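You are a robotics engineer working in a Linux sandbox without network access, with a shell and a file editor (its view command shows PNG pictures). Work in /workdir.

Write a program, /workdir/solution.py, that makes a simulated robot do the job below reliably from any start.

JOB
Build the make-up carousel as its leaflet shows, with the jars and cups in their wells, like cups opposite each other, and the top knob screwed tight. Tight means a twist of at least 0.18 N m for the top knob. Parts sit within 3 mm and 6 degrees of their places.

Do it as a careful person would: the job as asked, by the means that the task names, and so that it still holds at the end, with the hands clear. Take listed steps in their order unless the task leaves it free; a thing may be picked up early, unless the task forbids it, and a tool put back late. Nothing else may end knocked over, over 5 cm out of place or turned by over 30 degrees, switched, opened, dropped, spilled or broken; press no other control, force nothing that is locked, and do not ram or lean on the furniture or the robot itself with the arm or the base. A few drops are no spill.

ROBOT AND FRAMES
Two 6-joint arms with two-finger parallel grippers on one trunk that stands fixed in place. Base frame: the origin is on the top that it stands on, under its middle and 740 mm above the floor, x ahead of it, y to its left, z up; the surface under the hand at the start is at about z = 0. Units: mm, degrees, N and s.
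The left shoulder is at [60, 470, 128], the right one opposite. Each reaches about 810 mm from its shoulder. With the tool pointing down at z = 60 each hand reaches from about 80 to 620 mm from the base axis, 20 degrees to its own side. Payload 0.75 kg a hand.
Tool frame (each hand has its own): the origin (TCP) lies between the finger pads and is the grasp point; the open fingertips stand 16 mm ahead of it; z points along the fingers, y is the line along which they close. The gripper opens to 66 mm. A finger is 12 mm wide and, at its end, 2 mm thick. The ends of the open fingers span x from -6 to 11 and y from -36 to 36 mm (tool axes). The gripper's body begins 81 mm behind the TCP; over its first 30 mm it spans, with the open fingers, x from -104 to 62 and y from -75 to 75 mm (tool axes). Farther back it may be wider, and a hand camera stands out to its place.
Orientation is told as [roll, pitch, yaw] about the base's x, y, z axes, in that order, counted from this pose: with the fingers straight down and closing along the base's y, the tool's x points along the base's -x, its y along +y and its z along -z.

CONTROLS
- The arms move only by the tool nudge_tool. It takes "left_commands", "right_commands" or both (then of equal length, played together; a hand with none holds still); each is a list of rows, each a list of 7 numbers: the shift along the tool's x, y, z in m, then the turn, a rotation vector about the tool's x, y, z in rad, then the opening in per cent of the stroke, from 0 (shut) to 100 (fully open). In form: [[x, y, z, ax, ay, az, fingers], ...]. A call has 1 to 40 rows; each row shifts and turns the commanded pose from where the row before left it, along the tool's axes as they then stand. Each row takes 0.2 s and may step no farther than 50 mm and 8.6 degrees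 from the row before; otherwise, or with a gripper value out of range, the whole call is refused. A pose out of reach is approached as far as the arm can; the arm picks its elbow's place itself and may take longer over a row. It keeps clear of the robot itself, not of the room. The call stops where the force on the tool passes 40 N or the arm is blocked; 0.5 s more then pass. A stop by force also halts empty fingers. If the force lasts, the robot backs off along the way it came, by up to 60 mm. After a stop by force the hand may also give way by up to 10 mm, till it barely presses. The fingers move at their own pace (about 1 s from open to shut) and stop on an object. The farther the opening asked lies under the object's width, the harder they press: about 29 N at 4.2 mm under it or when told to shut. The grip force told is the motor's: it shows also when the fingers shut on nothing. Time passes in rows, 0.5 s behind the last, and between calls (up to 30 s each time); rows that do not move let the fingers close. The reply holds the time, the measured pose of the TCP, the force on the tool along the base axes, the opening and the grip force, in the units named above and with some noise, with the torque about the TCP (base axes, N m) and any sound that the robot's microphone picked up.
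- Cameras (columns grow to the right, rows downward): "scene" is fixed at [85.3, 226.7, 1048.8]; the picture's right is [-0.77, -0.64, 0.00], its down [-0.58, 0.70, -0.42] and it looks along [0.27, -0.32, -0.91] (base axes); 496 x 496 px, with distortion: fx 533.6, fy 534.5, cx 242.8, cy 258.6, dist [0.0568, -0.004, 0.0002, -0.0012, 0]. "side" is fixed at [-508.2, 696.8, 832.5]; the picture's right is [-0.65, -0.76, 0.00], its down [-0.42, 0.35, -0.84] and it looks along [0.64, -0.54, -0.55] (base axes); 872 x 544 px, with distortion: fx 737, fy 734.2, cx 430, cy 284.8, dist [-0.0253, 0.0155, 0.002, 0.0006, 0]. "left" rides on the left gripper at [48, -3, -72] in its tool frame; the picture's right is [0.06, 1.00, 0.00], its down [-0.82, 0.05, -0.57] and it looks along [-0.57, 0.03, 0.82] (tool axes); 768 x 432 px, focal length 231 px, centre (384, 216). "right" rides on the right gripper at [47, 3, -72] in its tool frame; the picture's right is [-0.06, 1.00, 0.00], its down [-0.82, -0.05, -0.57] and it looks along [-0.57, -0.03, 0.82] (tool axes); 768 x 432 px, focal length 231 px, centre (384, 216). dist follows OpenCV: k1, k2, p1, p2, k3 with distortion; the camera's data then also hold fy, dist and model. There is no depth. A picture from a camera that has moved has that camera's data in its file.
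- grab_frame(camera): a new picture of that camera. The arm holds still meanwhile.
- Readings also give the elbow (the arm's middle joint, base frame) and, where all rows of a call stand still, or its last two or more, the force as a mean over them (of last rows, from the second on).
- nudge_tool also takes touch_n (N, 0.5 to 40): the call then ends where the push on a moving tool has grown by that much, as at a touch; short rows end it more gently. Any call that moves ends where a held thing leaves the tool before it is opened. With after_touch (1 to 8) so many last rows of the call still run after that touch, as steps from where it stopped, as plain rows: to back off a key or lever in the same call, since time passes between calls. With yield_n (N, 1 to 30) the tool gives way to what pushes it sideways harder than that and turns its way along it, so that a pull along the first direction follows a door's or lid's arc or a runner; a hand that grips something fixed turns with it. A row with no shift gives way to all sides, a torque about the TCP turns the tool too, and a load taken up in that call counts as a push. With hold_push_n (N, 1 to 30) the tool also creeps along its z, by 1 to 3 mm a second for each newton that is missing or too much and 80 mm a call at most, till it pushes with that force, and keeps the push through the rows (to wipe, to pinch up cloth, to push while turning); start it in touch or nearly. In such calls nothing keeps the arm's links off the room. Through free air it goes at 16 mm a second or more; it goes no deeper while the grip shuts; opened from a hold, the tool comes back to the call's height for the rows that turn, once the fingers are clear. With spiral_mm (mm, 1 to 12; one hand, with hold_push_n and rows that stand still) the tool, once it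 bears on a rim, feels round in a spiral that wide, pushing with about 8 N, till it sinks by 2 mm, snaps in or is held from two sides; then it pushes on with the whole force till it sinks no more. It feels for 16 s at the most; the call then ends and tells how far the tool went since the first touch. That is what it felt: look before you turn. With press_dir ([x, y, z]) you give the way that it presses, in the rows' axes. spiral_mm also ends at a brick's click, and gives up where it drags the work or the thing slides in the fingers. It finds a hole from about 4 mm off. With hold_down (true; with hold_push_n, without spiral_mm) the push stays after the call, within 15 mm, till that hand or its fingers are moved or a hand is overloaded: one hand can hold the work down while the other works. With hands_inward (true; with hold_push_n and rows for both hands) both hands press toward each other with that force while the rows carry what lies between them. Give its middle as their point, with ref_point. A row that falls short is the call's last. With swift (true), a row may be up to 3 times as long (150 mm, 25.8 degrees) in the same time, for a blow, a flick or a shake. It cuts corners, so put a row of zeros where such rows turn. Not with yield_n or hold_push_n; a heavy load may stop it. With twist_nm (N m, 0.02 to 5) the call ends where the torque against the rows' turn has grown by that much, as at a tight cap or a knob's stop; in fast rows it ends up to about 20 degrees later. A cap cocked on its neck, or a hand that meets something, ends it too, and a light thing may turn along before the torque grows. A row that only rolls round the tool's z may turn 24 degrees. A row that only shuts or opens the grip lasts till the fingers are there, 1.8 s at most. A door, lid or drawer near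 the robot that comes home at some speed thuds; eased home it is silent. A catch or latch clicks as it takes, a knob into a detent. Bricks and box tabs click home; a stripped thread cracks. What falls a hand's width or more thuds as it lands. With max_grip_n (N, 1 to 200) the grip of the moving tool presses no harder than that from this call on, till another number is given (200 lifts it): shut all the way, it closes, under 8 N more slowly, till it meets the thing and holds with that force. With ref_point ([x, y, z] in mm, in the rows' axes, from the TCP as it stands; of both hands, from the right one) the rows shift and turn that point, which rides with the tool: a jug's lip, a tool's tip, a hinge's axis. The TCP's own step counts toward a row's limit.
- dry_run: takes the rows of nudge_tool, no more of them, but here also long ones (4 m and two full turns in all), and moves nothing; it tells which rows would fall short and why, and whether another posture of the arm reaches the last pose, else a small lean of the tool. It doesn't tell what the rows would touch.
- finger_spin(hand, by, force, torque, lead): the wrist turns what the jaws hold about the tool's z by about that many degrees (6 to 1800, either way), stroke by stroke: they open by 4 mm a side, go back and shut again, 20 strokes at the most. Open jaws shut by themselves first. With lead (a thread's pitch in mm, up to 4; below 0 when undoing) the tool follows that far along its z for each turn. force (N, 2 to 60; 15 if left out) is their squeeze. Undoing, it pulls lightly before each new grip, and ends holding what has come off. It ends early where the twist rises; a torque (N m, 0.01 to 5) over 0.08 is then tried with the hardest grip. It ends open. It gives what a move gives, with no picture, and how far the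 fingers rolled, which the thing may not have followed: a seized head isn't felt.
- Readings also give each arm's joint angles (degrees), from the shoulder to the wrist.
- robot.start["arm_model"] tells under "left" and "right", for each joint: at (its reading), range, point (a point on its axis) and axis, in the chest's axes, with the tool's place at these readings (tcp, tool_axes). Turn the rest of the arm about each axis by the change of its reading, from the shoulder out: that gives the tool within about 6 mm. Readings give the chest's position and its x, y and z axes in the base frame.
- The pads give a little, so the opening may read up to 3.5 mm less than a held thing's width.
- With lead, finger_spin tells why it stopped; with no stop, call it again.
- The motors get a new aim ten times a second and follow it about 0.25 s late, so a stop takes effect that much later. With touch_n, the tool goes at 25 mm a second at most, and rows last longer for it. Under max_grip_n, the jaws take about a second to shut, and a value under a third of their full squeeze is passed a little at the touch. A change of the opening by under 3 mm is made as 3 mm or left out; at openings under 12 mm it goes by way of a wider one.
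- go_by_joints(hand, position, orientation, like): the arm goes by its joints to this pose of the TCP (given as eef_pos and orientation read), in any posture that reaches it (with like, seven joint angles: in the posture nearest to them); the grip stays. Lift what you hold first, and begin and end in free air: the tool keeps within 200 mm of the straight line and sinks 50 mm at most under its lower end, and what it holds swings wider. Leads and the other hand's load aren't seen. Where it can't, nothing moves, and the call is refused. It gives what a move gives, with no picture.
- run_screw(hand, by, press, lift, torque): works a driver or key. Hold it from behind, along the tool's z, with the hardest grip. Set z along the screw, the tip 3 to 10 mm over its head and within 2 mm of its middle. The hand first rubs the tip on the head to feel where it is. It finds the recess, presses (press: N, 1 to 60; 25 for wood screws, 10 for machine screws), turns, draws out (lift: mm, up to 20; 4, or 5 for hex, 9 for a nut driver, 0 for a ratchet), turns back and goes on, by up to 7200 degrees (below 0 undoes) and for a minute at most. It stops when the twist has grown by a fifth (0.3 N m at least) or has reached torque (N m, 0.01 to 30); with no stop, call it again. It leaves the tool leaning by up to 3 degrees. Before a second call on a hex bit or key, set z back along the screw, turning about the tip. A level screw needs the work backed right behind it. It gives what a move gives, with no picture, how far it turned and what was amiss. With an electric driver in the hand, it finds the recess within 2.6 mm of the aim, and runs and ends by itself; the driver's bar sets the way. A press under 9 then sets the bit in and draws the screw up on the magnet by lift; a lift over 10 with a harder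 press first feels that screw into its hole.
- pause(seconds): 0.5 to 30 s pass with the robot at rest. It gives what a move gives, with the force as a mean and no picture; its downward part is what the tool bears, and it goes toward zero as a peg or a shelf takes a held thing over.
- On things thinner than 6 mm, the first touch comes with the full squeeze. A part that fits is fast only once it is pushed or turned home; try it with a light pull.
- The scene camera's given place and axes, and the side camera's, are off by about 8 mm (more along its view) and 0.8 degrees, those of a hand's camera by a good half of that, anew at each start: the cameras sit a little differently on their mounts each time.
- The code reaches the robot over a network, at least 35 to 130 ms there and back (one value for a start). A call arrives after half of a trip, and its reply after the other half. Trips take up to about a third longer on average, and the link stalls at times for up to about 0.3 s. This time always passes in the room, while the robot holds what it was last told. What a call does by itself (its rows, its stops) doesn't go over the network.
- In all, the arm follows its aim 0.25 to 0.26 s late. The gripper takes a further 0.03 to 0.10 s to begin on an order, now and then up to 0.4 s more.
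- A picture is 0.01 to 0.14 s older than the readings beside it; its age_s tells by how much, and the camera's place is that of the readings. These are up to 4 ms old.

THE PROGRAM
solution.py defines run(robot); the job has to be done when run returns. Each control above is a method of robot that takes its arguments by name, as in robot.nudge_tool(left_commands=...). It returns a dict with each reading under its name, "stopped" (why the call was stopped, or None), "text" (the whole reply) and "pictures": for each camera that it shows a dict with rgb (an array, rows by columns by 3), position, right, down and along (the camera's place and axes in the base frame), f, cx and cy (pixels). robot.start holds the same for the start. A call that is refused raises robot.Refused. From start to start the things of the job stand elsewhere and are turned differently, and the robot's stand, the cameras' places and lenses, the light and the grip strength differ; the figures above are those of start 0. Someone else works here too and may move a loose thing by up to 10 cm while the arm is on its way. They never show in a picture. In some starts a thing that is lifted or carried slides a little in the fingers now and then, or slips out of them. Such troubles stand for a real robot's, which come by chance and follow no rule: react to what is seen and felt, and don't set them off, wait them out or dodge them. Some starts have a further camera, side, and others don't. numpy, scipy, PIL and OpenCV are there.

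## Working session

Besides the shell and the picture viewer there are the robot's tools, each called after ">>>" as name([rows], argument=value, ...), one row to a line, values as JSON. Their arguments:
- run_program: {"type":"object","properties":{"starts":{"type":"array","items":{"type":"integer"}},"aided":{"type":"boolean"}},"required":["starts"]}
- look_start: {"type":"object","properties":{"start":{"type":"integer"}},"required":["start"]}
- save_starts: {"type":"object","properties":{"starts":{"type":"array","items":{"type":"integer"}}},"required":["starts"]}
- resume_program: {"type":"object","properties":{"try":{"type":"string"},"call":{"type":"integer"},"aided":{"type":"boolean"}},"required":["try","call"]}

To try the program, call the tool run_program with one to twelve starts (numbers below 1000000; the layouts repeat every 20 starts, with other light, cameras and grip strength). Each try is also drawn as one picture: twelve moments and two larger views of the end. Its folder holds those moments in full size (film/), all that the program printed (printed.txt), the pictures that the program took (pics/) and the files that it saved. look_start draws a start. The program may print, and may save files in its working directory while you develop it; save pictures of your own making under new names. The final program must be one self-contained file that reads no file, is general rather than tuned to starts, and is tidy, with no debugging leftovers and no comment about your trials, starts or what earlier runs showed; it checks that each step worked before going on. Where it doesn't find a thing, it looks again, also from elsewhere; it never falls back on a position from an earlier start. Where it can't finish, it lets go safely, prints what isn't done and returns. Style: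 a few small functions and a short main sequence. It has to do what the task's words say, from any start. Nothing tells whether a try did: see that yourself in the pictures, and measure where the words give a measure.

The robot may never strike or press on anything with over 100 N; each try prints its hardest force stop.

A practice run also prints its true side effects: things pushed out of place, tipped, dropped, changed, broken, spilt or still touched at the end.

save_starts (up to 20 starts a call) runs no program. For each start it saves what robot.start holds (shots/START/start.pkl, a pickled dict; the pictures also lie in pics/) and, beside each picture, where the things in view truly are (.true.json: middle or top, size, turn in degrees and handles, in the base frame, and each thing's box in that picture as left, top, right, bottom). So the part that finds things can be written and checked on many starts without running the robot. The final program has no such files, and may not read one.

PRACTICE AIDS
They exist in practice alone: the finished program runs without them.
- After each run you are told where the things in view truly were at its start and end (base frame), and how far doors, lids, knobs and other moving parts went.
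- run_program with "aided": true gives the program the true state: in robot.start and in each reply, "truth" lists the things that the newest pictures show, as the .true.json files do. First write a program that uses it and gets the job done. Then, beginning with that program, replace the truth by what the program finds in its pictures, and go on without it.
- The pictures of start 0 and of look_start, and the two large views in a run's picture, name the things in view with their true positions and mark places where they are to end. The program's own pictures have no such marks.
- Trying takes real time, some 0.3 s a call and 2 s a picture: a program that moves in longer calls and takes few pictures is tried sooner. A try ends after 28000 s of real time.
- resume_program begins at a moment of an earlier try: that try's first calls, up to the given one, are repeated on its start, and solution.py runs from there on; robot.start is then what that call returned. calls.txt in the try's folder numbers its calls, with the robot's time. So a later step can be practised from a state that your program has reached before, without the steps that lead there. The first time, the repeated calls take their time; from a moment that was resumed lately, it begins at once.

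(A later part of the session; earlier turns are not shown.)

```bash
cd /workdir/dev; for s in 148 149 150 151 152 153 154 155 156 157 158 159; do echo $s; grep -E "recount" ../runs/049_start$s/printed.txt; done; cat dbg.py
```

```text
148
 recount 10 -> 10 [-0.0 0.1 0.3] cpu 11 pow 0.87 1.4/0.0/1 | pow 0.85 0.6/0.3/1 | pow 0.84 0.9/-0.1/1 | div 0.83 0.8/1.0/1 | div 0.81 0.4/0.6/0 | div 0.81 0.2/0.7/1 | div 0.79 0.7/0.5/0
 recount 11 -> 11 [-0.2 0.5 0.3] cpu 11 div 0.87 0.1/-0.4/0 | pow 0.86 0.5/-1.0/1 | pow 0.85 0.5/-1.1/0 | div 0.84 1.0/0.7/0 | pow 0.84 1.4/-0.2/1 | div 0.83 1.0/0.6/1 | div 0.83 1.1/-0.3/0 | pow 0.82 1.1/-0.2/0
 recount 12 -> 12 [0.1 -0.2 1.3] cpu 14 div 0.89 0.9/-0.4/0 | pow 0.88 1.0/-0.3/0 | div 0.87 0.6/1.1/1 | pow 0.87 1.3/-0.5/0 | pow 0.84 0.7/-0.1/1 | pow 0.82 1.0/0.2/1 | div 0.81 0.8/0.1/0 | div 0.78 1.1/1.0/0
 recount 17 -> 17 [0.2 -0.6 -0.1] cpu 8 tal 0.91 0.9/0.5/0 | tal 0.86 0.4/0.5/0 | low 0.86 0.7/0.6/0 | low 0.85 0.8/0.4/1
 recount 18 -> 18 [-0.3 -0.6 0.0] cpu 6 tal 0.92 0.8/-0.1/0 | tal 0.90 0.4/-0.3/0 | low 0.87 0.9/-0.2/1 | low 0.82 0.6/-0.1/0
149
 recount 11 -> 11 [-0.0 0.4 -0.6] cpu 12 pow 0.89 0.7/-0.7/0 | pow 0.88 0.7/-0.8/0 | pow 0.86 1.0/-0.4/1 | pow 0.86 0.2/-0.6/0 | div 0.83 0.6/-0.2/0 | div 0.78 0.6/0.1/0 | div 0.75 0.6/-0.1/0 | div 0.74 0.4/-0.3/0
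 recount 12 -> 12 [-0.1 0.4 0.8] cpu 12 pow 0.90 0.8/-0.9/0 | pow 0.88 1.1/-0.8/0 | pow 0.87 0.7/-0.6/1 | pow 0.87 0.4/-0.9/0 | div 0.83 1.0/-0.1/0 | div 0.81 1.4/-0.4/0 | div 0.78 0.9/-0.1/1 | div 0.77 0.6/-0.0/1
 recount 17 -> 17 [0.3 -1.1 0.6] cpu 7 low 0.94 0.5/-0.3/0 | tal 0.90 0.7/-0.5/0 | low 0.88 0.3/-0.4/0 | tal 0.87 0.4/-0.3/0
 recount 18 -> 18 [-0.1 0.0 -0.4] cpu 7 low 0.92 0.5/-0.2/1 | tal 0.91 0.9/-0.3/0 | low 0.88 0.3/-0.3/0 | tal 0.85 0.1/-0.1/0
150
 recount 11 -> 11 [0.2 0.7 -0.6] cpu 9 pow 0.82 0.4/-0.8/0 | pow 0.80 1.1/-0.2/1 | div 0.79 0.9/-0.1/0 | div 0.78 1.1/0.5/0 | div 0.78 1.7/0.4/0 | pow 0.77 1.2/0.1/1 | div 0.75 1.4/0.7/1 | pow 0.74 1.1/-0.9/1
 recount 12 -> 12 [0.4 0.3 0.9] cpu 9 pow 0.85 0.8/-0.2/1 | div 0.82 1.3/0.6/0 | div 0.81 0.7/0.5/0 | pow 0.80 0.5/-0.1/0 | pow 0.80 0.1/-0.5/1 | div 0.79 0.8/0.6/0 | pow 0.77 1.2/-0.6/0 | div 0.77 0.8/0.6/0
 recount 17 -> 17 [0.2 -1.5 -2.2] cpu 9 tal 0.86 0.7/0.1/0 | low 0.83 0.8/-0.0/1 | tal 0.82 0.6/0.1/0 | low 0.79 1.2/0.1/1
 recount 18 -> 18 [0.2 -1.7 -0.0] cpu 6 tal 0.87 0.8/0.1/0 | low 0.81 0.9/-0.3/1 | tal 0.81 0.2/0.0/0 | low 0.80 1.3/-0.1/0
 recount 18 -> 18 [0.0 0.0 0.5] cpu 8 tal 0.88 0.8/0.3/0 | low 0.83 0.8/0.1/1 | tal 0.80 0.7/0.1/0 | low 0.80 1.0/-0.1/0
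151
 recount 11 -> 11 [-0.1 0.5 -0.1] cpu 9 div 0.79 1.1/0.9/1 | div 0.76 1.3/0.8/1 | pow 0.75 1.5/-0.2/1 | div 0.75 0.3/1.0/0 | pow 0.72 0.6/-1.1/1 | pow 0.71 0.2/0.8/1 | pow 0.71 1.1/-0.6/1 | div 0.64 4.6/1.0/0
 recount 12 -> 12 [0.2 0.3 89.2] cpu 12 div 0.80 0.4/1.1/0 | div 0.78 0.8/1.1/0 | div 0.77 0.6/0.9/0 | pow 0.76 1.5/-0.7/0 | pow 0.71 1.0/-0.5/1 | pow 0.71 0.9/0.6/1 | div 0.71 0.3/0.9/0 | pow 0.71 1.2/-0.5/1
 recount 17 -> 17 [0.4 -0.8 1.3] cpu 9 tal 0.82 0.5/0.3/0 | tal 0.78 0.3/-0.2/1 | low 0.78 0.5/0.0/0 | low 0.77 0.4/-0.0/1
 recount 18 -> 18 [-0.6 -0.2 0.9] cpu 7 tal 0.83 0.5/0.7/0 | low 0.79 0.6/0.4/0 | low 0.78 0.5/0.5/0 | tal 0.76 0.6/0.4/1
 recount 18 -> 18 [0.0 -0.0 -0.4] cpu 6 tal 0.81 0.6/0.6/0 | low 0.79 0.6/0.3/0 | tal 0.79 0.7/0.4/0 | low 0.77 0.2/0.5/0
152
 recount 9 -> 9 [-0.2 -0.0 -90.2] cpu 8 pow 0.86 0.5/-0.7/0 | pow 0.81 1.0/-0.2/0 | div 0.80 0.8/0.5/0 | div 0.78 4.0/0.4/1 | pow 0.75 0.1/-22.3/0 | div 0.74 0.7/0.1/0 | div 0.74 0.8/0.4/0
 recount 11 -> 11 [-0.1 0.5 0.8] cpu 11 pow 0.90 0.5/-1.8/1 | pow 0.88 1.5/1.0/0 | div 0.84 1.0/-0.2/1 | pow 0.83 0.9/-0.8/0 | div 0.81 0.3/-0.4/0 | div 0.80 1.0/-0.8/0 | div 0.80 1.7/-1.2/0 | pow 0.75 0.4/-16.9/1
 recount 12 -> 12 [-0.1 -0.4 -1.0] cpu 13 pow 0.88 0.8/-1.3/0 | div 0.87 1.0/-0.5/0 | pow 0.87 0.7/-1.4/1 | pow 0.85 1.2/-1.0/1 | div 0.85 0.8/-0.6/0 | div 0.83 1.8/-1.0/0 | div 0.81 0.2/-0.5/0 | pow 0.62 0.4/-22.4/0
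 recount 17 -> 17 [0.4 -0.9 0.9] cpu 6 low 0.90 0.4/-1.4/0 | tal 0.88 0.8/-1.2/0 | tal 0.88 0.6/-1.3/0 | low 0.86 0.2/-1.3/0
 recount 18 -> 18 [0.6 -1.1 0.5] cpu 7 low 0.91 0.5/-1.3/0 | tal 0.89 0.5/-1.1/0 | tal 0.88 0.3/-1.7/1 | low 0.85 0.2/-1.5/0
153
 recount 11 -> 11 [-0.0 0.4 -89.5] cpu 12 pow 0.87 0.7/-0.1/1 | pow 0.86 1.2/-0.3/0 | div 0.86 0.5/0.2/0 | div 0.84 1.5/0.5/1 | pow 0.84 0.8/0.1/1 | pow 0.81 0.8/-0.5/1 | div 0.81 1.2/0.8/0 | div 0.80 0.7/0.3/0
 recount 12 -> 12 [-0.1 0.1 0.4] cpu 12 pow 0.88 0.6/-0.9/1 | div 0.88 0.4/-0.2/0 | pow 0.87 0.8/-1.2/0 | pow 0.86 0.6/-1.3/0 | pow 0.86 0.6/-0.9/0 | div 0.81 1.5/-0.2/0 | div 0.80 1.1/-0.4/0 | div 0.79 1.2/-0.1/0
 recount 17 -> 17 [-0.5 -0.4 0.1] cpu 6 tal 0.91 0.5/-0.1/0 | tal 0.89 0.4/-0.2/0 | low 0.85 0.7/-0.3/0 | low 0.80 0.4/-0.2/0
 recount 18 -> 18 [0.4 0.1 -0.6] cpu 6 tal 0.90 0.8/-0.0/0 | low 0.89 0.7/-0.3/0 | tal 0.87 0.3/-0.3/0 | low 0.83 0.4/-0.3/0
154
 recount 11 -> 11 [0.3 0.2 -89.8] cpu 13 pow 0.89 0.9/-0.8/1 | pow 0.87 1.8/-0.5/1 | pow 0.82 0.7/-1.5/0 | pow 0.82 1.2/-1.2/1 | div 0.82 0.5/0.2/0 | div 0.79 0.7/-0.1/1 | div 0.78 0.6/0.2/0 | div 0.76 0.8/0.2/0
 recount 12 -> 12 [0.0 0.1 89.2] cpu 12 pow 0.88 1.0/-0.4/1 | pow 0.87 0.9/-0.8/1 | pow 0.86 1.0/-0.8/0 | pow 0.86 1.8/-1.6/1 | div 0.84 0.3/0.6/0 | div 0.84 0.5/0.7/0 | div 0.82 0.5/-0.3/0 | div 0.76 0.5/-0.2/0
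 recount 17 -> 17 [0.2 -1.2 -0.2] cpu 10 tal 0.88 1.0/-0.5/0 | low 0.85 0.7/-0.4/1 | low 0.84 0.1/-0.6/0 | tal 0.82 0.9/-0.5/0
 recount 18 -> 18 [0.2 -0.3 -0.5] cpu 8 low 0.86 0.8/-0.0/0 | tal 0.85 1.9/-0.2/2 | low 0.83 0.3/-0.1/0 | tal 0.82 1.0/0.1/1
155
 recount 11 -> 11 [0.1 0.2 0.2] cpu 9 div 0.84 1.8/0.3/0 | pow 0.84 0.7/-0.5/1 | pow 0.84 1.1/-0.8/1 | pow 0.84 0.4/-1.2/0 | pow 0.83 1.6/-0.6/1 | div 0.83 0.9/0.3/0 | div 0.81 0.8/-0.5/1 | div 0.79 0.8/-0.4/0
 recount 12 -> 12 [0.2 -0.0 -0.4] cpu 9 pow 0.86 1.1/-0.9/1 | pow 0.84 0.4/-0.5/1 | pow 0.83 1.5/-0.5/1 | pow 0.81 0.2/-0.8/0 | div 0.81 0.3/0.1/0 | div 0.80 1.5/0.1/0 | div 0.78 1.7/0.1/0 | div 0.77 0.5/0.0/0
 recount 17 -> 17 [-0.6 -1.1 -0.7] cpu 6 tal 0.91 0.8/-0.2/0 | low 0.88 0.9/-0.3/0 | tal 0.85 0.8/-0.5/0 | low 0.81 0.6/-0.3/0
 recount 18 -> 18 [-1.0 -0.8 0.5] cpu 5 tal 0.90 0.8/-0.1/0 | low 0.84 0.7/-0.4/1 | tal 0.83 0.9/-0.6/1 | low 0.83 0.8/-0.7/0
 recount 18 -> 18 [0.0 0.0 0.4] cpu 6 tal 0.89 0.8/-0.1/0 | tal 0.88 0.8/-0.5/1 | low 0.87 0.8/-0.4/0 | low 0.84 0.4/-0.5/0
156
 recount 11 -> 11 [-0.3 0.1 -90.4] cpu 12 div 0.89 1.0/-0.3/0 | div 0.88 1.0/-0.6/1 | pow 0.87 0.2/-0.8/0 | pow 0.87 0.5/-0.7/0 | pow 0.85 0.8/-0.6/1 | pow 0.85 1.0/-0.9/0 | div 0.83 0.5/-0.1/1 | div 0.83 0.5/0.4/0
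 recount 12 -> 12 [0.1 0.1 0.6] cpu 11 div 0.89 0.5/-0.1/1 | pow 0.88 0.6/-0.5/0 | div 0.87 1.3/-0.3/1 | pow 0.87 0.7/-0.9/0 | div 0.87 1.0/0.1/1 | pow 0.86 0.3/-0.9/0 | div 0.84 0.7/-0.3/1 | pow 0.84 0.9/-1.0/0
 recount 17 -> 17 [0.0 -0.4 1.5] cpu 6 tal 0.91 0.7/-0.1/0 | tal 0.90 0.5/-0.2/0 | low 0.88 0.8/-0.1/1 | low 0.86 0.4/0.1/1
 recount 18 -> 18 [0.1 0.2 0.5] cpu 6 tal 0.92 0.5/-0.0/0 | low 0.86 0.8/-0.2/0 | tal 0.86 0.5/-0.2/0 | low 0.85 0.2/-0.2/1
 recount 18 -> 18 [0.1 -0.2 -0.6] cpu 5 tal 0.91 0.8/-0.6/0 | tal 0.90 0.8/-0.4/0 | low 0.86 0.5/-0.5/0 | low 0.86 0.3/-0.5/0
157
 recount 11 -> 11 [-0.4 0.1 -90.3] cpu 11 pow 0.89 0.6/-1.1/1 | div 0.87 0.5/-0.1/1 | pow 0.86 1.1/-0.9/1 | pow 0.85 1.0/-1.0/1 | pow 0.85 0.7/-1.3/0 | div 0.85 0.4/-0.8/0 | div 0.84 0.4/-0.1/0 | div 0.84 1.2/-0.7/0
 recount 12 -> 12 [-0.1 0.3 -0.6] cpu 12 pow 0.89 1.0/-0.6/1 | pow 0.88 0.6/-0.8/1 | pow 0.87 0.9/-1.1/1 | pow 0.86 0.2/-1.2/0 | div 0.86 0.7/0.2/1 | div 0.85 1.0/-1.0/1 | div 0.82 0.9/0.1/0 | div 0.81 1.1/-0.8/0
 recount 17 -> 17 [-0.2 -1.6 1.4] cpu 6 tal 0.90 0.4/-0.7/0 | tal 0.88 0.5/-0.8/0 | low 0.87 0.6/-0.7/0 | low 0.87 0.5/-0.6/0
 recount 18 -> 18 [0.1 -0.2 -0.6] cpu 6 tal 0.87 0.4/-0.5/0 | tal 0.87 0.5/-0.5/0 | low 0.86 0.4/-0.5/0 | low 0.84 0.5/-0.4/0
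 recount 18 -> 18 [0.0 0.1 0.3] cpu 6 low 0.89 0.5/-0.8/0 | tal 0.87 0.4/-0.9/0 | low 0.86 0.5/-0.8/0 | tal 0.85 0.6/-0.9/0
158
 recount 9 -> 10 [-0.1 0.4 -0.0] cpu 10 pow 0.90 1.0/-1.3/0 | pow 0.85 1.2/-0.9/1 | div 0.84 0.8/-0.5/0 | div 0.81 0.5/0.2/0 | div 0.79 0.6/-0.3/0 | div 0.78 1.1/-0.4/0 | pow 0.76 0.5/-23.1/0
!! 854#417 recount 9 -> 10
 recount 11 -> 11 [-0.5 0.2 -0.6] cpu 12 div 0.84 0.5/0.4/1 | div 0.83 0.6/0.2/0 | pow 0.81 0.4/-1.2/0 | pow 0.81 1.4/-0.6/1 | pow 0.80 0.8/-0.6/1 | div 0.77 0.9/0.2/0 | div 0.75 0.8/0.4/0 | pow 0.62 2.0/-18.1/0
 recount 12 -> 12 [0.1 -0.1 -90.5] cpu 12 div 0.86 0.7/0.2/0 | pow 0.83 1.0/-0.9/0 | pow 0.81 0.9/-0.4/1 | pow 0.80 1.7/-0.7/1 | div 0.79 1.4/1.3/1 | div 0.78 1.3/0.2/0 | div 0.77 1.2/0.2/0 | pow 0.62 2.0/-17.4/0
 recount 17 -> 17 [0.1 -0.5 1.8] cpu 6 low 0.87 0.4/-0.1/0 | low 0.84 0.4/-0.2/0 | tal 0.81 1.0/-0.0/0 | tal 0.81 0.1/-0.4/0
 recount 18 -> 18 [0.3 0.0 0.3] cpu 8 low 0.84 0.3/-0.2/0 | tal 0.83 0.4/-0.4/0 | tal 0.78 1.0/-0.3/1 | low 0.77 0.6/-0.5/0
 recount 18 -> 18 [-0.1 0.0 -0.3] cpu 6 low 0.85 0.2/-0.2/0 | low 0.83 0.5/-0.6/0 | tal 0.82 0.3/-0.4/0 | tal 0.78 0.9/-0.2/0
854#417 recount 9 -> 10
159
 recount 11 -> 11 [-0.0 3.2 -89.0] cpu 12 pow 0.89 1.6/-1.2/1 | pow 0.86 0.8/-1.1/0 | pow 0.86 0.1/-2.1/0 | div 0.84 0.5/-1.8/0 | div 0.83 1.2/-1.7/1 | pow 0.81 0.6/-1.3/0 | div 0.79 0.2/1.4/0 | div 0.78 0.2/0.9/0
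 recount 12 -> 12 [1.5 -0.1 89.9] cpu 11 pow 0.89 0.7/-0.7/0 | pow 0.86 1.8/-0.9/1 | pow 0.85 0.8/-2.2/1 | pow 0.85 0.3/-1.0/0 | div 0.81 0.8/-1.6/1 | div 0.80 0.7/-1.1/1 | div 0.79 0.1/1.0/0 | div 0.76 0.4/1.6/0
 recount 17 -> 17 [-0.4 -0.5 2.0] cpu 6 tal 0.91 1.4/-0.1/1 | low 0.86 0.2/-0.9/0 | tal 0.85 0.5/-0.2/1 | low 0.84 0.6/-0.3/1
 recount 18 -> 18 [0.1 -0.5 0.7] cpu 6 tal 0.87 0.7/-0.2/1 | tal 0.87 1.5/-0.2/1 | low 0.84 1.0/0.1/1 | low 0.84 0.5/-0.5/1

import pickle, json, time, traceback
np.set_printoptions(suppress=True,precision=1,linewidth=200)
TWIST=[0]; LOG=[]; TAG=['']; CALLS=[0]; CHECK=[]; NOTES=[]; CLOCK=[0]; FITS=[]; ALL=[]
def fmt(x):
    if isinstance(x,(float,np.floating)): return '%.2f'%x
    if isinstance(x,np.ndarray): return '['+' '.join('%.1f'%v for v in x.ravel())+']'
    return str(x)
def say(*a): print(*map(fmt,a),flush=True)
def note(*a): NOTES.append('%d#%d '%(CLOCK[0],CALLS[0])+' '.join(map(fmt,a))); say('!!',NOTES[-1])
class Counted:
    def __init__(s,robot): s.robot=robot; s.start=robot.start; s.Refused=robot.Refused
    def __getattr__(s,n):
        def call(**k):
            CALLS[0]+=1; r=getattr(s.robot,n)(**k); CLOCK[0]=r.get('time',CLOCK[0])
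            for l in r.get('text','').split('\n'):
                if any(w in l.lower() for w in ('sound','thud','click','crack')): note('heard',TAG[0],l[:90])
            return r
        return call
def snap(self):
    r=self.robot.grab_frame(camera=self.side); pic=r['pictures'][self.side]
    LOG.append(dict(kind='pic',side=self.side,tag=TAG[0],pic={k:v for k,v in pic.items() if k!='rgb'},call=CALLS[0],q=self.q,width=self.width,errors=self.errors.copy(),white=self.white.copy(),part=self.part and self.part.name,held=self.held,time=self.reply['time'],truth=r.get('truth'),fits=[]))
    v=View(self,pic); v.entry=LOG[-1]; return v
Arm.look=snap
def truth(start,name):
    out={}
    for c in ['scene','side','left','right']:
        try: d=json.load(open(f'/workdir/shots/{start%20}/pics/000_{c}.true.json'))
        except Exception: continue
        for t in d['things']:
            if t['name']==name: out[tuple(t['centre'])]=t
    return list(out.values())
class Fake:
    def __init__(s,start): s.start=start
    def go_by_joints(s,**k): return s.start
    class Refused(Exception): pass
def wrap(name,owner=None):
    def deco(g):
        f=getattr(owner,name) if owner else globals()[name]
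        h=lambda *a,**k: g(f,*a,**k)
        setattr(owner,name,h) if owner else globals().__setitem__(name,h)
    return deco
@wrap('play',Arm)
def _(f,self,commands,**k):
    q0=self.q
    try: f(self,commands,**k)
    finally: TWIST[0]=max(TWIST[0],abs(self.reply[self.side+'_ft_torque'][2])) if TAG[0]=='stroke' else 0; LOG.append(dict(kind='move',side=self.side,tag=TAG[0],call=CALLS[0],q0=q0,commands=np.array(commands),q=self.q,time=self.reply['time'],part=self.part and self.part.name,width=self.width,force=self.reply[self.side+'_contact_force']))
@wrap('__init__',Fit)
def _(f,self,views,part,guess,*a,**k):
    f(self,views,part,guess,*a,**k); self.guess=guess; FITS[:]=[self]
@wrap('best_fit')
def _(f,views,part,guess,*a,**k):
    r=f(views,part,guess,*a,**k); r.guess=guess; FITS[:]=[r]; ALL.append(r); del ALL[:-40]; return r
@wrap('likeliest')
def _(f,fits,guess):
    r=f(fits,guess); r.guess=guess; FITS[:]=[r]; return r
def told(what):
    r=FITS[0]; say('  ',what,'#%d'%getattr(r.view,'entry',{}).get('call',0),gap(r.pose,r.guess),r.support,r.seen)
    if hasattr(r.view,'entry'): r.view.entry['fits'].append(dict(what=what,part=r.part.name,guess=r.guess,pose=r.pose,support=r.support,seen=r.seen))
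@wrap('sight')
def _(f,*a): r=f(*a); told('sight'); return r
@wrap('sight_base',Bench)
def _(f,*a): r=f(*a); told('base'); return r
@wrap('sight_held')
def _(f,arm):
    g=arm.pose@arm.held; ALL.clear(); r=f(arm); T=arm.pose@arm.held; FITS[:]=[min(ALL,key=lambda x:(abs(x.pose-T).sum().round(3),-x.support)) if abs(T-g).sum()>1e-6 else max(ALL,key=lambda x:x.support)]; FITS[0].guess=g; told('held %.1f'%arm.width); d=gap(FITS[0].pose,FITS[0].guess)
    if norm(d[:3])>2.5 or norm(d[3:])>5 or FITS[0].support<.5: note('held',arm.part.name,d,FITS[0].support)
    return r
@wrap('check_seat')
def _(f,*a):
    n=len(a[0].built)
    try: f(*a)
    finally: told('seated')
    if len(a[0].built)==n: note('misplaced',a[2].name,gap(FITS[0].pose,FITS[0].guess))
@wrap('settle',Arm)
def _(f,arm,goal,within):
    n=CALLS[0]; f(arm,goal,within); say('   settle',CALLS[0]-n,gap(arm.pose,goal)[:3])
@wrap('move',Arm)
def _(f,arm,goal,pace=30):
    f(arm,goal,pace)
    if pace<8 and pace!=6: say('   move',gap(arm.pose,goal)[:3],np.array(arm.reply[arm.side+'_contact_force']))
@wrap('grip',Arm)
def _(f,arm,opening,*a):
    f(arm,opening,*a)
    if not opening: say('   grip',arm.width,arm.reply[arm.side+'_grasp_force'])
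@wrap('hover')
def _(f,bench,arm,thing,grasp):
    TAG[0]='pick '+thing.part.name; t=thing.pose@grasp; say(' pick',thing.part.name,arm.side,thing.pose[:3,3],'tilt',tilt(thing.pose),'lean',tilt(grasp@DOWN),'yaw',bearing(-t[:,0]),'t',CLOCK[0]); r=f(bench,arm,thing,grasp)
    if not r: note('reversed',thing.part.name,tilt(thing.pose))
    return r
@wrap('pick')
def _(f,bench,arm,thing,grasp):
    f(bench,arm,thing,grasp); TAG[0]='carry '+thing.part.name
@wrap('insert')
def _(f,bench,arm,seat,way,turn):
    part=arm.part; TAG[0]='insert '+part.name; t=bench.base.pose@seat@spin(turn)@inv(arm.held); say(' insert',(bench.base.pose@seat)[:3,3],'yaw',bearing(-t[:,0])); n=len(LOG)
    try: f(bench,arm,seat,way,turn)
    finally:
        n=sum(e['kind']=='pic' for e in LOG[n:])
        if n>1: note(part.name,'x%d'%n)
    TAG[0]='placed '+part.name
@wrap('plan_seating')
def _(f,bench,thing,*a):
    t=time.process_time(); r=f(bench,thing,*a); say(' plan',thing.part.name,r and r[0],r and r[1],'cpu',time.process_time()-t); return r
@wrap('turn_tier')
def _(f,bench,angle): TAG[0]='turn'; say(' turn',angle); f(bench,angle)
@wrap('rearrange')
def _(f,bench,thing): note('rearrange',thing.part.name,thing.pose[:3,3],tilt(thing.pose)); f(bench,thing)
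@wrap('set_down')
def _(f,bench,arm,goal): TAG[0]='set down'; say(' set down',goal[:3,3]); return f(bench,arm,goal)
@wrap('stroke')
def _(f,*a): TAG[0]='stroke'; r=f(*a); say(' stroke',r,a[1][2,3],'ft',TWIST[0]); TWIST[0]=0; return r
@wrap('calibrate')
def _(f,arms,S):
    r=f(arms,S); say('calibrated',len(S),r[1])
    for e in LOG:
        if e['kind']=='pic': e['errors']=arms[e['side']=='right'].errors
    return r
@wrap('survey')
def _(f,bench,yaws):
    TAG[0]='survey'; n=len(LOG); f(bench,yaws); n=sum(e['kind']=='pic' for e in LOG[n:])
    say('survey',n,'pictures',*bench.mat,*['%s(%d,%d,%.0f%s)'%(t.part.name.split()[-1 if t.part in(KNOB,SLEEVE,FOOT,RING,JAR) else 0][:3],*t.pose[:3,3],'/%d'%tilt(t.pose) if tilt(t.pose)>1 else '') for t in bench.loose])
    if len(bench.loose+bench.built)<19 or n not in (14,26): note('survey',n,'lacks',*[p.name for p in PARTS if p.count>sum(t.part is p for t in bench.loose+bench.built)])
@wrap('__init__',Trouble)
def _(f,self,*a):
    f(self,*a)
    if a: note(TAG[0]+':',a[0][:110])
def state(b): return dict(call=CALLS[0],site=b.site,mat=b.mat,fixtures=b.fixtures,loose=[(t.part.name,t.pose) for t in b.loose],built=[(t.part.name,t.pose) for t in b.built],arms=[{k:np.copy(getattr(a,k)) for k in ('errors','bias','white','opening')} for a in b.arms])
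NAMED={p.name:p for p in PARTS}
def restore(b,S):
    b.site=S.get('site'); b.mat,b.fixtures=S['mat'],S['fixtures']; b.loose,b.built=([Thing(NAMED[n],p) for n,p in S[k]] for k in ('loose','built'))
    for a,d in zip(b.arms,S['arms']): a.__dict__.update(d)
RESUME=None
@wrap('persist')
def _(f,bench,step,*a):
    CHECK.append(state(bench))
    if RESUME and len(CHECK)<=RESUME[1]: return
    if RESUME and len(CHECK)==RESUME[1]+1:
        restore(bench,RESUME[0]['check'][RESUME[1]]); CALLS[0]=RESUME[0]['check'][RESUME[1]]['call']; CHECK[:]=RESUME[0]['check'][:RESUME[1]+1]
        for arm in bench.arms: arm.robot=RESUME[2]; arm.read(RESUME[2].start); arm.synchronise()
    say('STEP',len(CHECK)-1,'call',CALLS[0],'t',CLOCK[0]); return f(bench,step,*a)
def resume(run_name,step):
    global RESUME
    RESUME=[pickle.load(open(f'/workdir/runs/{run_name}/log.pkl','rb')),step]
@wrap('run')
def _(f,robot):
    robot=Counted(robot); start=robot.start
    if RESUME: RESUME.append(robot); start=RESUME[0]['start']; robot=Fake(start)
    try: f(robot)
    except Exception: traceback.print_exc(limit=-6,file=__import__('sys').stdout)
    finally:
        pickle.dump(dict(per=14,start=start,log=LOG,check=CHECK,notes=NOTES),open('log.pkl','wb'))
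        print('\n'*3+'.'*1200+'\nSUMMARY t',CLOCK[0],'cpu',round(time.process_time()),'steps',len(CHECK)); print('\n'.join(NOTES)[-1500:])
@wrap('overhead')
def _(f,bench):
    t=TAG[0]; TAG[0]='overhead'; r=f(bench); TAG[0]=t; r[0].entry['state']=state(bench); return r
EXAMINED=[]
@wrap('examine')
def _(f,*a):
    r=f(*a)
    if r: EXAMINED.append(r)
    return r
@wrap('recount')
def _(f,bench,views):
    EXAMINED.clear(); n=len(bench.built); p=bench.base.pose; t=time.process_time(); f(bench,views); kept=[]
    for r in sorted(EXAMINED,key=lambda r:-r.support):
        if all(norm((r.pose-k.pose)[:2,3])>15 for k in kept): kept.append(r)
    def show(r):
        m=min((gap(r.pose,bench.base.pose@s) for s in SEATS[r.part]),key=lambda m:norm(m[:2])); return '%s %.2f %.1f/%.1f/%.0f'%(r.part.name[:3],r.support,norm(m[:2]),m[2],tilt(r.pose))
    say(' recount',n,'->',len(bench.built),gap(bench.base.pose,p)[[0,1,5]],'cpu %.0f'%(time.process_time()-t),' | '.join(map(show,kept)))
    if n!=len(bench.built): note('recount',n,'->',len(bench.built))
@wrap('accept',Bench)
def _(f,bench,fit): FITS[:]=[fit]; return f(bench,fit)
@wrap('untangle')
def _(f,bench,things): TAG[0]='push'; note('untangle',*[t.part.name for t in things]); f(bench,things)
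```

View /workdir/runs/049_start152/film.png

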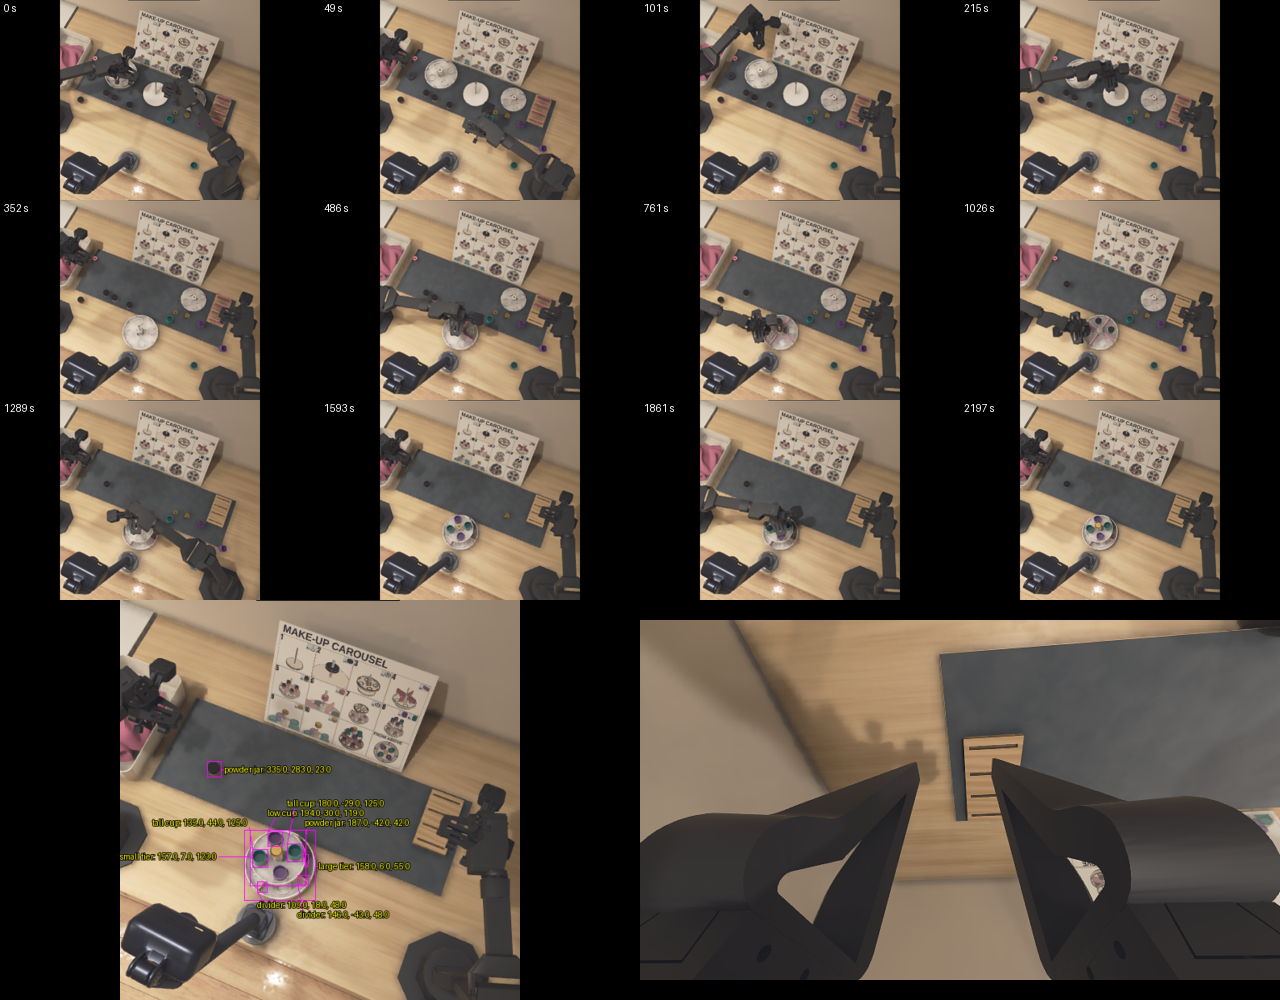

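View /workdir/runs/049_start158/film.png

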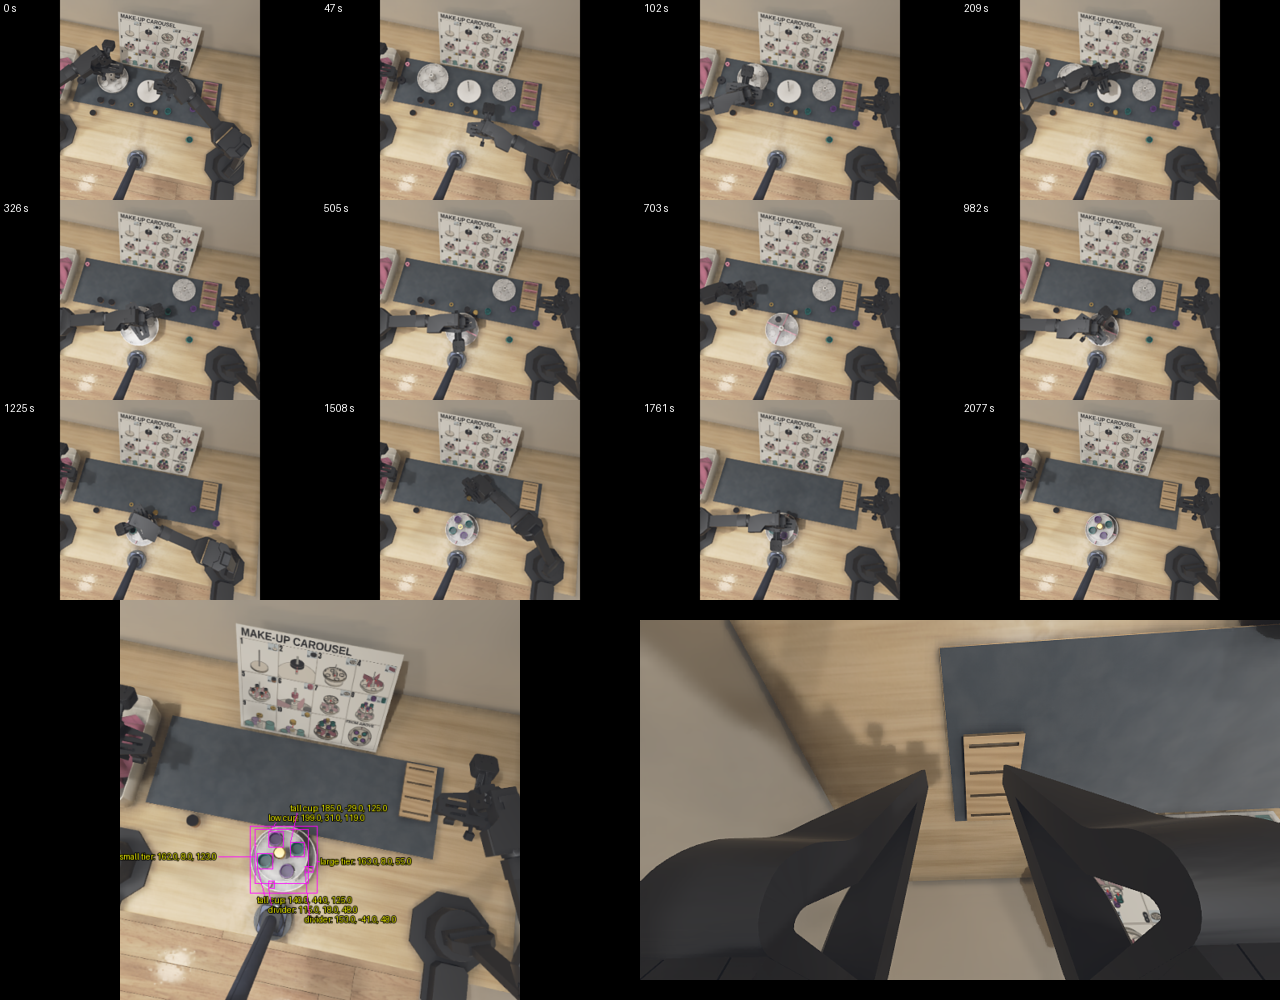

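```bash
cd /workdir/dev; cat src/f_find.py; cat t63.py; cat ov.py; sed -n 160,200p ../runs/049_start158/printed.txt
```

```text
# ---------------------------------------------------------------- finding the parts

CELL = 3
MAT_SIZE = np.array([279, 837])
SHOULDER = np.array([60, 470])
SURE = .6       # the share of an outline that has to lie on edges
TABLE = np.stack(np.meshgrid(np.arange(0., 570, CELL), np.arange(-600., 600, CELL), indexing='ij'), -1)


def plan_view(views, height):
    """The table as from straight above, at this height: in each cell the median log colour that the views show."""
    points, layers = np.dstack([TABLE, height + 0 * TABLE[..., 0]]), []
    for view in views:
        pixels, rays = view.project(points), view.pose[:3, 3] - points
        shown = view.shows(pixels) & (rays[..., 2] > .55 * norm(rays, axis=2))
        shade = np.log(view.sample(pixels, method=cv2.INTER_LINEAR) + 5) - np.insert(view.arm.white, 1, 0)
        layers.append(np.where(shown[..., None], shade, np.nan).astype(np.float32))
    with warnings.catch_warnings(action='ignore'):
        return np.nanmedian(layers, 0)


def edge_field(plan):
    """The plan's edges as complex numbers of twice their angle, near 1 in size where an edge is clear."""
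    down, across = np.gradient(plan, axis=(0, 1))
    field = np.nan_to_num(((across - 1j * down) ** 2).mean(2))
    return field / (abs(field) + .002)


def from_above(part, stance):
    """The points and directions of the part's outline, as from high above."""
    outline = part.outline(carried(inv(stance), (1, 0, 900)))
    outline = np.c_[carried(stance, outline[:, :3]), outline[:, 3:6] @ stance[:3, :3].T]
    return outline[abs(outline[:, 5]) < .7]


def matches(field, outline, least):
    """The places on the table where the outline fits the edges, each after its score."""
    cells = np.round(outline[:, :2] / CELL).astype(int)
    size = abs(cells).max()
    kernel = np.zeros((2 * size + 1, 2 * size + 1), complex)
    np.add.at(kernel, tuple((size - cells).T), np.exp(-2j * np.arctan2(outline[:, 4], outline[:, 3])))
    score = fftconvolve(field, kernel / len(cells), 'same').real
    return [(score[i, j], TABLE[i, j]) for i, j in np.argwhere((score == maximum_filter(score, 7)) & (score > least))]


def sight_tier(view, part):
    """Searches one picture, whose camera need not be known well, for a tier. Gives its fit or None."""
    field, fits = edge_field(cv2.GaussianBlur(plan_view([view], 20), (5, 5), 1.2)), []
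    rim = np.vstack([arc(part.radius * size, 0, 0, count=90) for size in (.96, 1, 1.04)])
    for _, place in sorted(matches(field, rim, .25), key=lambda match: -match[0])[:3]:
        spread = [15, 15, 15, 3, 3, 8]
        rough = [Fit([view], part, frame((*place, MAT), (0, 0, turn)), spread, (8, 6, 4, 3)) for turn in range(0, 90, 15)]
        fits.append(Fit([view], part, max(rough, key=lambda fit: fit.support).pose, spread, (4, 3, 2, 1.5)))
    return max((fit for fit in fits if fit.support > .6 and fit.seen > .6), key=lambda fit: fit.support, default=None)


def find_mat(views):
    """The mat's corners with the lowest and the highest x and y."""
    plan = plan_view(views, MAT)
    bluish = np.nan_to_num(np.sign(plan[..., 2] - plan[..., 0] + .1))
    share = uniform_filter(bluish, MAT_SIZE // CELL, mode='constant')
    middle = TABLE[np.unravel_index(share.argmax(), share.shape)]
    return middle - MAT_SIZE / 2, middle + MAT_SIZE / 2


def floor_at(mat, places):
    return MAT * ((places > mat[0]) & (places < mat[1])).all(-1)


def views_of(points, views):
    """Those views of one arm that show the points best."""
    views = sorted((view for view in views if view.shows(view.project(points)).mean() > .8),
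                   key=lambda view: norm(view.pose[:3, 3] - points[0]))
    return [view for view in views if view.arm is views[0].arm][:4]


def examine(views, part, guess):
    """Fits the part near the guess. Gives the fit, or None if it is not there."""
    patch, tint = part.patch(guess)
    views = views_of(patch, views)
    if not views or norm(np.median(np.vstack([view.tints(patch) for view in views]), 0) - tint) > .22:
        return None
    spread = [4, 4, 4] + ([1, 1, 5] if tilt(guess) % 180 < 1 and not isinstance(part, Disc) else [8, 8, 8])
    if Fit(views, part, guess, spread, (5, 3, 1.5)).support < SURE / 2:
        return None
    fit = best_fit(views, part, guess, spread)
    for _ in range(2 * int(3 < tilt(fit.pose) < 177)):
        fit = best_fit(views, part, fit.pose, spread, (6 * ROLL, 6 * PITCH))
    singles = [Fit([view], part, fit.pose, [1] * 6, (2, 1.5)) for view in views]
    fit.support, fit.evidence = np.mean([single.support for single in singles]), sum(single.evidence for single in singles)
    return fit if fit.support > SURE else None


def guesses(plan_at, mat, part, fallen):
    """Poses in which the part's outline and tint suit the plans, the best first. If fallen, it may lie on other things."""
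    @functools.cache
    def field_at(height):
        plan = plan_at(height)
        tints = plan[..., ::2] - plan[..., 1:2]
        return edge_field(plan) * maximum_filter(np.minimum(*(norm(tints - tint, axis=2) for tint in (part.tint, part.underside))) < .25, 5)

    poses = []
    for stance, lift in itertools.product(part.stances(fallen), range(0, 165 if fallen else 1, 12)):
        outline = from_above(part, stance)
        field = field_at(lift + 6 * round(np.median(outline[:, 2]) / 6))
        poses += [(score, frame((*place, floor_at(mat, place) + lift)) @ stance) for score, place in matches(field, outline, .25)]
    return [pose for _, pose in sorted(poses, key=lambda entry: -entry[0])]


def possible(thing, found, fallen):
    """Whether the thing's place is vacant, and something is there to rest on."""
    part, point = thing.part, thing.middle()
    near = [other for other in found if norm((other.middle() - point)[:2]) < other.part.radius + part.radius]
    pile = max([MAT] + [other.middle()[2] + other.part.height / 2 for other in near])
    discs = [other for other in near if isinstance(other.part, Disc)]
    pierced = [disc for disc in discs if norm(disc.pose[:2, 3] - point[:2]) < disc.part.radius and
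               abs(disc.pose[2, 3] - point[2]) < min(part.height, part.width) / 2 - 2]
    return (point[2] - part.height / 2 < pile + 30 and not pierced and
            all(norm(other.middle() - point) > 20 for other in near if other not in discs) and
            all(norm((disc.pose - thing.pose)[:3, 3]) > (9 if fallen else disc.part.radius) for disc in discs))


def locate(views, close, mat, fixtures, found):
    """Adds to the things found those parts that they lack: first the ones that stand on the table, then the fallen ones.
    The close views show the build, with which the things found begin, and what has fallen onto it."""
    found, barred = list(found), KDTree(fixtures[:, :2])

    @functools.cache
    def plan_at(closely, height):
        return plan_view(close if closely else views, floor_at(mat, TABLE) + height)

    def free(pose):
        thing = Thing(part, pose)
        x, y, _ = thing.middle()
        return barred.query((x, y))[0] > 10 and norm((x, abs(y)) - SHOULDER) > 100 and possible(thing, found, fallen)

    def search(closely, most):
        poses = (pose for pose in guesses(functools.partial(plan_at, closely), mat, part, fallen)
                 if (not closely or norm((pose - found[0].pose)[:2, 3]) < 110) and free(pose))
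        return [examine(close if closely else views, part, pose) for pose in itertools.islice(poses, most)]

    for fallen, part in itertools.product((False, True), PARTS):
        if not lacks(found, part):
            continue
        fits = search(False, 900 if fallen else 300) + (search(True, 700) if fallen and close else [])
        for fit in sorted(filter(None, fits), key=lambda fit: -fit.evidence):
            if lacks(found, part) and free(fit.pose) and fit.evidence > 40 * fallen:
                floor = part.stances(False)[0][2, 3]
                floor += MAT * (fit.pose[2, 3] - floor > MAT / 2)
                found.append(Thing(part, fit.pose if fallen or tilt(fit.pose) > 3 else upright(fit.pose, floor)))
    return found
"""surveys with overhead views, offline"""
import sys
from t40 import *
def groups(run):
    D=load(run); E=[e for e in D['log'] if e['kind']=='pic']; out=[]
    for i,e in enumerate(E):
        if 'state' in e: out.append((E[i-14:i] if E[i-1]['tag']=='survey' else [],E[i:i+4],e['state']))
    return D,out
def prepare(D,g):
    A=arms_of(D['start']); b=Bench(Fake(D['start'])); b.arms=list(A.values()); restore(b,g[2])
    V,O=[view_of(A,e) for e in g[0]],[view_of(A,e) for e in g[1]]
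    return b,V,O
def cached(run,k):
    D,GG=groups(run); b,V,O=prepare(D,GG[k]); f=f'/tmp/rc_{run}_{k}.pkl'
    try: restore(b,pickle.load(open(f,'rb')))
    except FileNotFoundError: recount(b,O); pickle.dump(state(b),open(f,'wb'))
    return b,V,O
if __name__=='__main__':
  for k in map(int,sys.argv[2:]):
    b,V,O=cached(sys.argv[1],k); t=time.time()
    F=locate(V,O,b.mat,b.fixtures,b.built); print(k,round(time.time()-t),'s',len(F),*[short(t)+str(t.middle().round()) for t in F[len(b.built):] if t.part in (JAR,DIVIDER)],flush=True)
"""ov.py run [which...]: overhead views"""
import sys
from t40 import *
D=load(sys.argv[1]); A=arms_of(D['start']); E=[e for e in D['log'] if e['kind']=='pic' and e['tag']=='overhead']
G4=[E[i:i+4] for i in range(0,len(E),4)]; print(len(G4),[g[0]['call'] for g in G4])
ims=[]
for k in map(int,sys.argv[2:]):
    for e in G4[k]: ims.append(draw(view_of(A,e),c=(384,150),half=(125,110),s=1.6,mask=False))
grid(ims,4)
   move [0.9 -1.3 2.2] [-1.0 0.7 1.5]
   move [0.9 -1.7 1.8] [-0.1 -0.7 3.7]
   base #352 [0.5 -0.8 -0.3 -0.1 -0.1 -0.3] 0.61 0.52
   seated #352 [-0.9 -0.9 -0.6 0.8 0.8 0.0] 0.90 1.00
STEP 9 call 354 t 747.20
 plan powder jar -9.73 0 cpu 2.75
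 pick powder jar left [200.6 297.0 0.0] tilt 0.00 lean 12.00 yaw -39.95 t 747.20
   sight #358 [0.1 -0.4 -1.6 -0.1 -0.2 0.0] 0.90 1.00
   settle 1 [-0.0 0.3 0.5]
   sight #361 [0.1 0.0 0.1 -0.0 -0.1 0.0] 0.87 1.00
   move [-0.5 1.4 0.4] [0.4 0.8 0.3]
   grip 32.00 17.90
 insert [193.1 -42.3 28.0] yaw -58.18
!! 769#366 insert powder jar: the left arm was stopped: stopped in row 6 (left hand): the held thing left the tool; the commanded pose is no
Trouble: the left arm was stopped: stopped in row 6 (left hand): the held thing left the tool; the commanded pose is now the measured one.
 recount 9 -> 10 [-0.1 0.4 -0.0] cpu 10 pow 0.90 1.0/-1.3/0 | pow 0.85 1.2/-0.9/1 | div 0.84 0.8/-0.5/0 | div 0.81 0.5/0.2/0 | div 0.79 0.6/-0.3/0 | div 0.78 1.1/-0.4/0 | pow 0.76 0.5/-23.1/0
!! 854#417 recount 9 -> 10
survey 18 pictures [244.5 -403.5] [523.5 433.5] sma(439,-184,8) tal(289,-114,8) tal(158,-258,0) low(334,-253,8) low(277,-394,8) jar(279,274,8) kno(271,-46,8) sle(479,408,8) col(290,98,8)
!! 854#417 survey 18 lacks
STEP 10 call 417 t 854.50
 plan powder jar -11.44 -90 cpu 2.38
 turn -90
   base #421 [0.0 0.0 -0.4 -0.0 -0.1 -0.1] 0.89 0.46
   settle 1 [0.1 0.1 0.9]
   move [0.3 0.5 0.9] [-0.1 1.5 -0.9]
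   grip 25.30 33.50
   base #429 [0.1 0.0 -0.3 -0.1 0.1 0.1] 0.94 0.46
 pick powder jar left [279.9 274.9 8.0] tilt 0.00 lean 24.00 yaw -39.99 t 903.80
   sight #436 [0.3 -0.2 -2.1 -0.0 0.0 0.0] 0.96 1.00
   settle 2 [-0.5 0.4 0.2]
   sight #440 [0.2 -0.4 -0.8 -0.0 0.0 -0.0] 0.85 1.00
   move [-0.4 0.9 -0.1] [1.3 -1.2 -0.2]
   grip 32.00 17.50
 insert [132.6 53.2 28.0] yaw 123.16
   held 32.0 #447 [-0.3 0.1 -4.3 0.4 0.2 -0.0] 1.00 0.67
!! 941#447 held powder jar [-0.3 0.1 -4.3 0.4 0.2 -0.0] 1.00
   base #447 [0.2 -0.5 -0.3 -0.0 0.1 0.2] 0.88 0.24
   settle 5 [-0.1 0.2 1.5]
   move [-0.6 -1.0 0.6] [-1.0 -0.1 -1.0]
   move [-0.1 0.2 -0.6] [0.4 1.5 -1.9]
   base #457 [0.2 -0.3 -0.5 0.0 0.1 0.0] 0.71 0.42
```

```bash
cd /workdir/dev; sed -n 172,192p ../runs/049_start152/printed.txt; cat sub.py; sed -n 1,30p t40.py
python3 - <<'E'
from sub import sub
import inspect; print(inspect.getsource(sub))
E
```

```text
!! 878#408 survey 18 lacks
 plan divider -8.81 0 cpu 0.24
 pick divider right [213.3 -4.9 28.4] tilt 0.78 lean 20.00 yaw -13.36 t 878.90
   sight #413 [-2.5 0.9 0.0 -0.0 -0.0 0.1] 0.87 1.00
   settle 1 [-0.2 -0.8 -0.1]
   sight #416 [0.1 0.3 0.1 -0.0 -0.0 -0.2] 0.70 1.00
   move [-0.3 -0.3 0.1] [0.3 0.9 0.0]
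   grip 2.90 33.30
 insert [209.5 -3.8 28.0] yaw -12.89
   held 2.9 #423 [0.3 -0.1 -0.0 -0.4 -1.0 -0.2] 0.93 0.67
   base #423 [-0.2 -0.0 -0.2 -0.1 0.0 -0.3] 0.87 0.26
   settle 3 [0.1 0.3 0.4]
   move [0.5 0.5 1.5] [-0.1 0.4 -0.4]
   move [1.0 -0.1 0.4] [-1.3 -1.8 -1.8]
   move [1.3 0.2 0.7] [1.0 1.6 -0.2]
   move [1.2 0.5 3.3] [0.7 1.8 1.7]
   base #433 [-0.0 0.1 -0.0 0.0 0.1 0.8] 0.87 0.31
   seated #433 [1.0 -0.1 1.4 -0.0 0.2 -0.2] 0.80 0.93
STEP 10 call 435 t 965.00
 plan powder jar -11.24 -90 cpu 1.55
 turn -90
def sub(f,a,b):
    f='/workdir/dev/'+f; s=open(f).read(); assert s.count(a)==1,(f,a,s.count(a)); open(f,'w').write(s.replace(a,b))
def between(f,a,z,b):
    f='/workdir/dev/'+f; s=open(f).read(); assert s.count(a)==1,(f,a,s.count(a)); i=s.index(a); j=s.index(z,i+1) if z else len(s); open(f,'w').write(s[:i]+b+s[j:])
"""offline surveys: t40.py run... ; reruns locate on every survey of the run"""
import sys,off
from off import *
G=off.__dict__; G['say']=lambda *a:None
def surveys(D):
    n=D.get('per',12); n0=n+12
    E=[e for e in D['log'] if e['kind']=='pic']; out=[]; cur=[]
    for e in E:
        if e['tag']=='survey' and (not cur or e['call']-cur[-1]['call']<16): cur.append(e)
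        else:
            if cur: out.append(cur)
            cur=[e] if e['tag']=='survey' else []
    if cur: out.append(cur)
    res=[out[0][:n0]]; out[0]=out[0][n0:]
    return res+[s[i:i+n] for s in out for i in range(0,len(s),n)]
def short(t): return '%s(%d,%d,%.0f%s)'%(t.part.name.split()[-1 if t.part in(KNOB,SLEEVE,FOOT,RING,JAR) else 0][:3],*t.pose[:3,3],'/%d'%tilt(t.pose) if tilt(t.pose)>1 else '')
def setup(run,k,n=24):
    D=load(run); A=arms_of(D['start']); S=surveys(D)[k][:n]
    white={e['side']:e['white'] for e in D['log'] if e['kind']=='pic'}
    V=[view_of(A,dict(e,white=white[e['side']])) for e in S]
    c=[c for c in D['check'] if c['call']<=S[0]['call']][-1]; mat=[c['mat'] for c in D['check'] if c['mat'] is not None]
    b=Bench(Fake(D['start'])); b.arms=list(A.values()); b.mat=find_mat(V) if k==0 or not mat else mat[0]; b.fixtures=fixtures(b.mat); b.built=[Thing(NAMED[n],p) for n,p in c['built']]
    return D,V,b
if __name__=='__main__':
  for a in sys.argv[1:]:
    run,ks=a.split(':')
    for k in map(int,ks.split(',')):
        D,V,b=setup(run,k,99); t=time.time()
        if b.built: p=b.base.pose; b.seek_base(V); print('  base',gap(b.base.pose,p),round(time.time()-t))
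        F=locate(V,[],b.mat,b.fixtures,b.built); print(run,k,len(V),*b.mat,round(time.time()-t),'s',len(F),*map(short,F[len(b.built):]),flush=True)
def sub(f,a,b):
    f='/workdir/dev/'+f; s=open(f).read(); assert s.count(a)==1,(f,a,s.count(a)); open(f,'w').write(s.replace(a,b))
```

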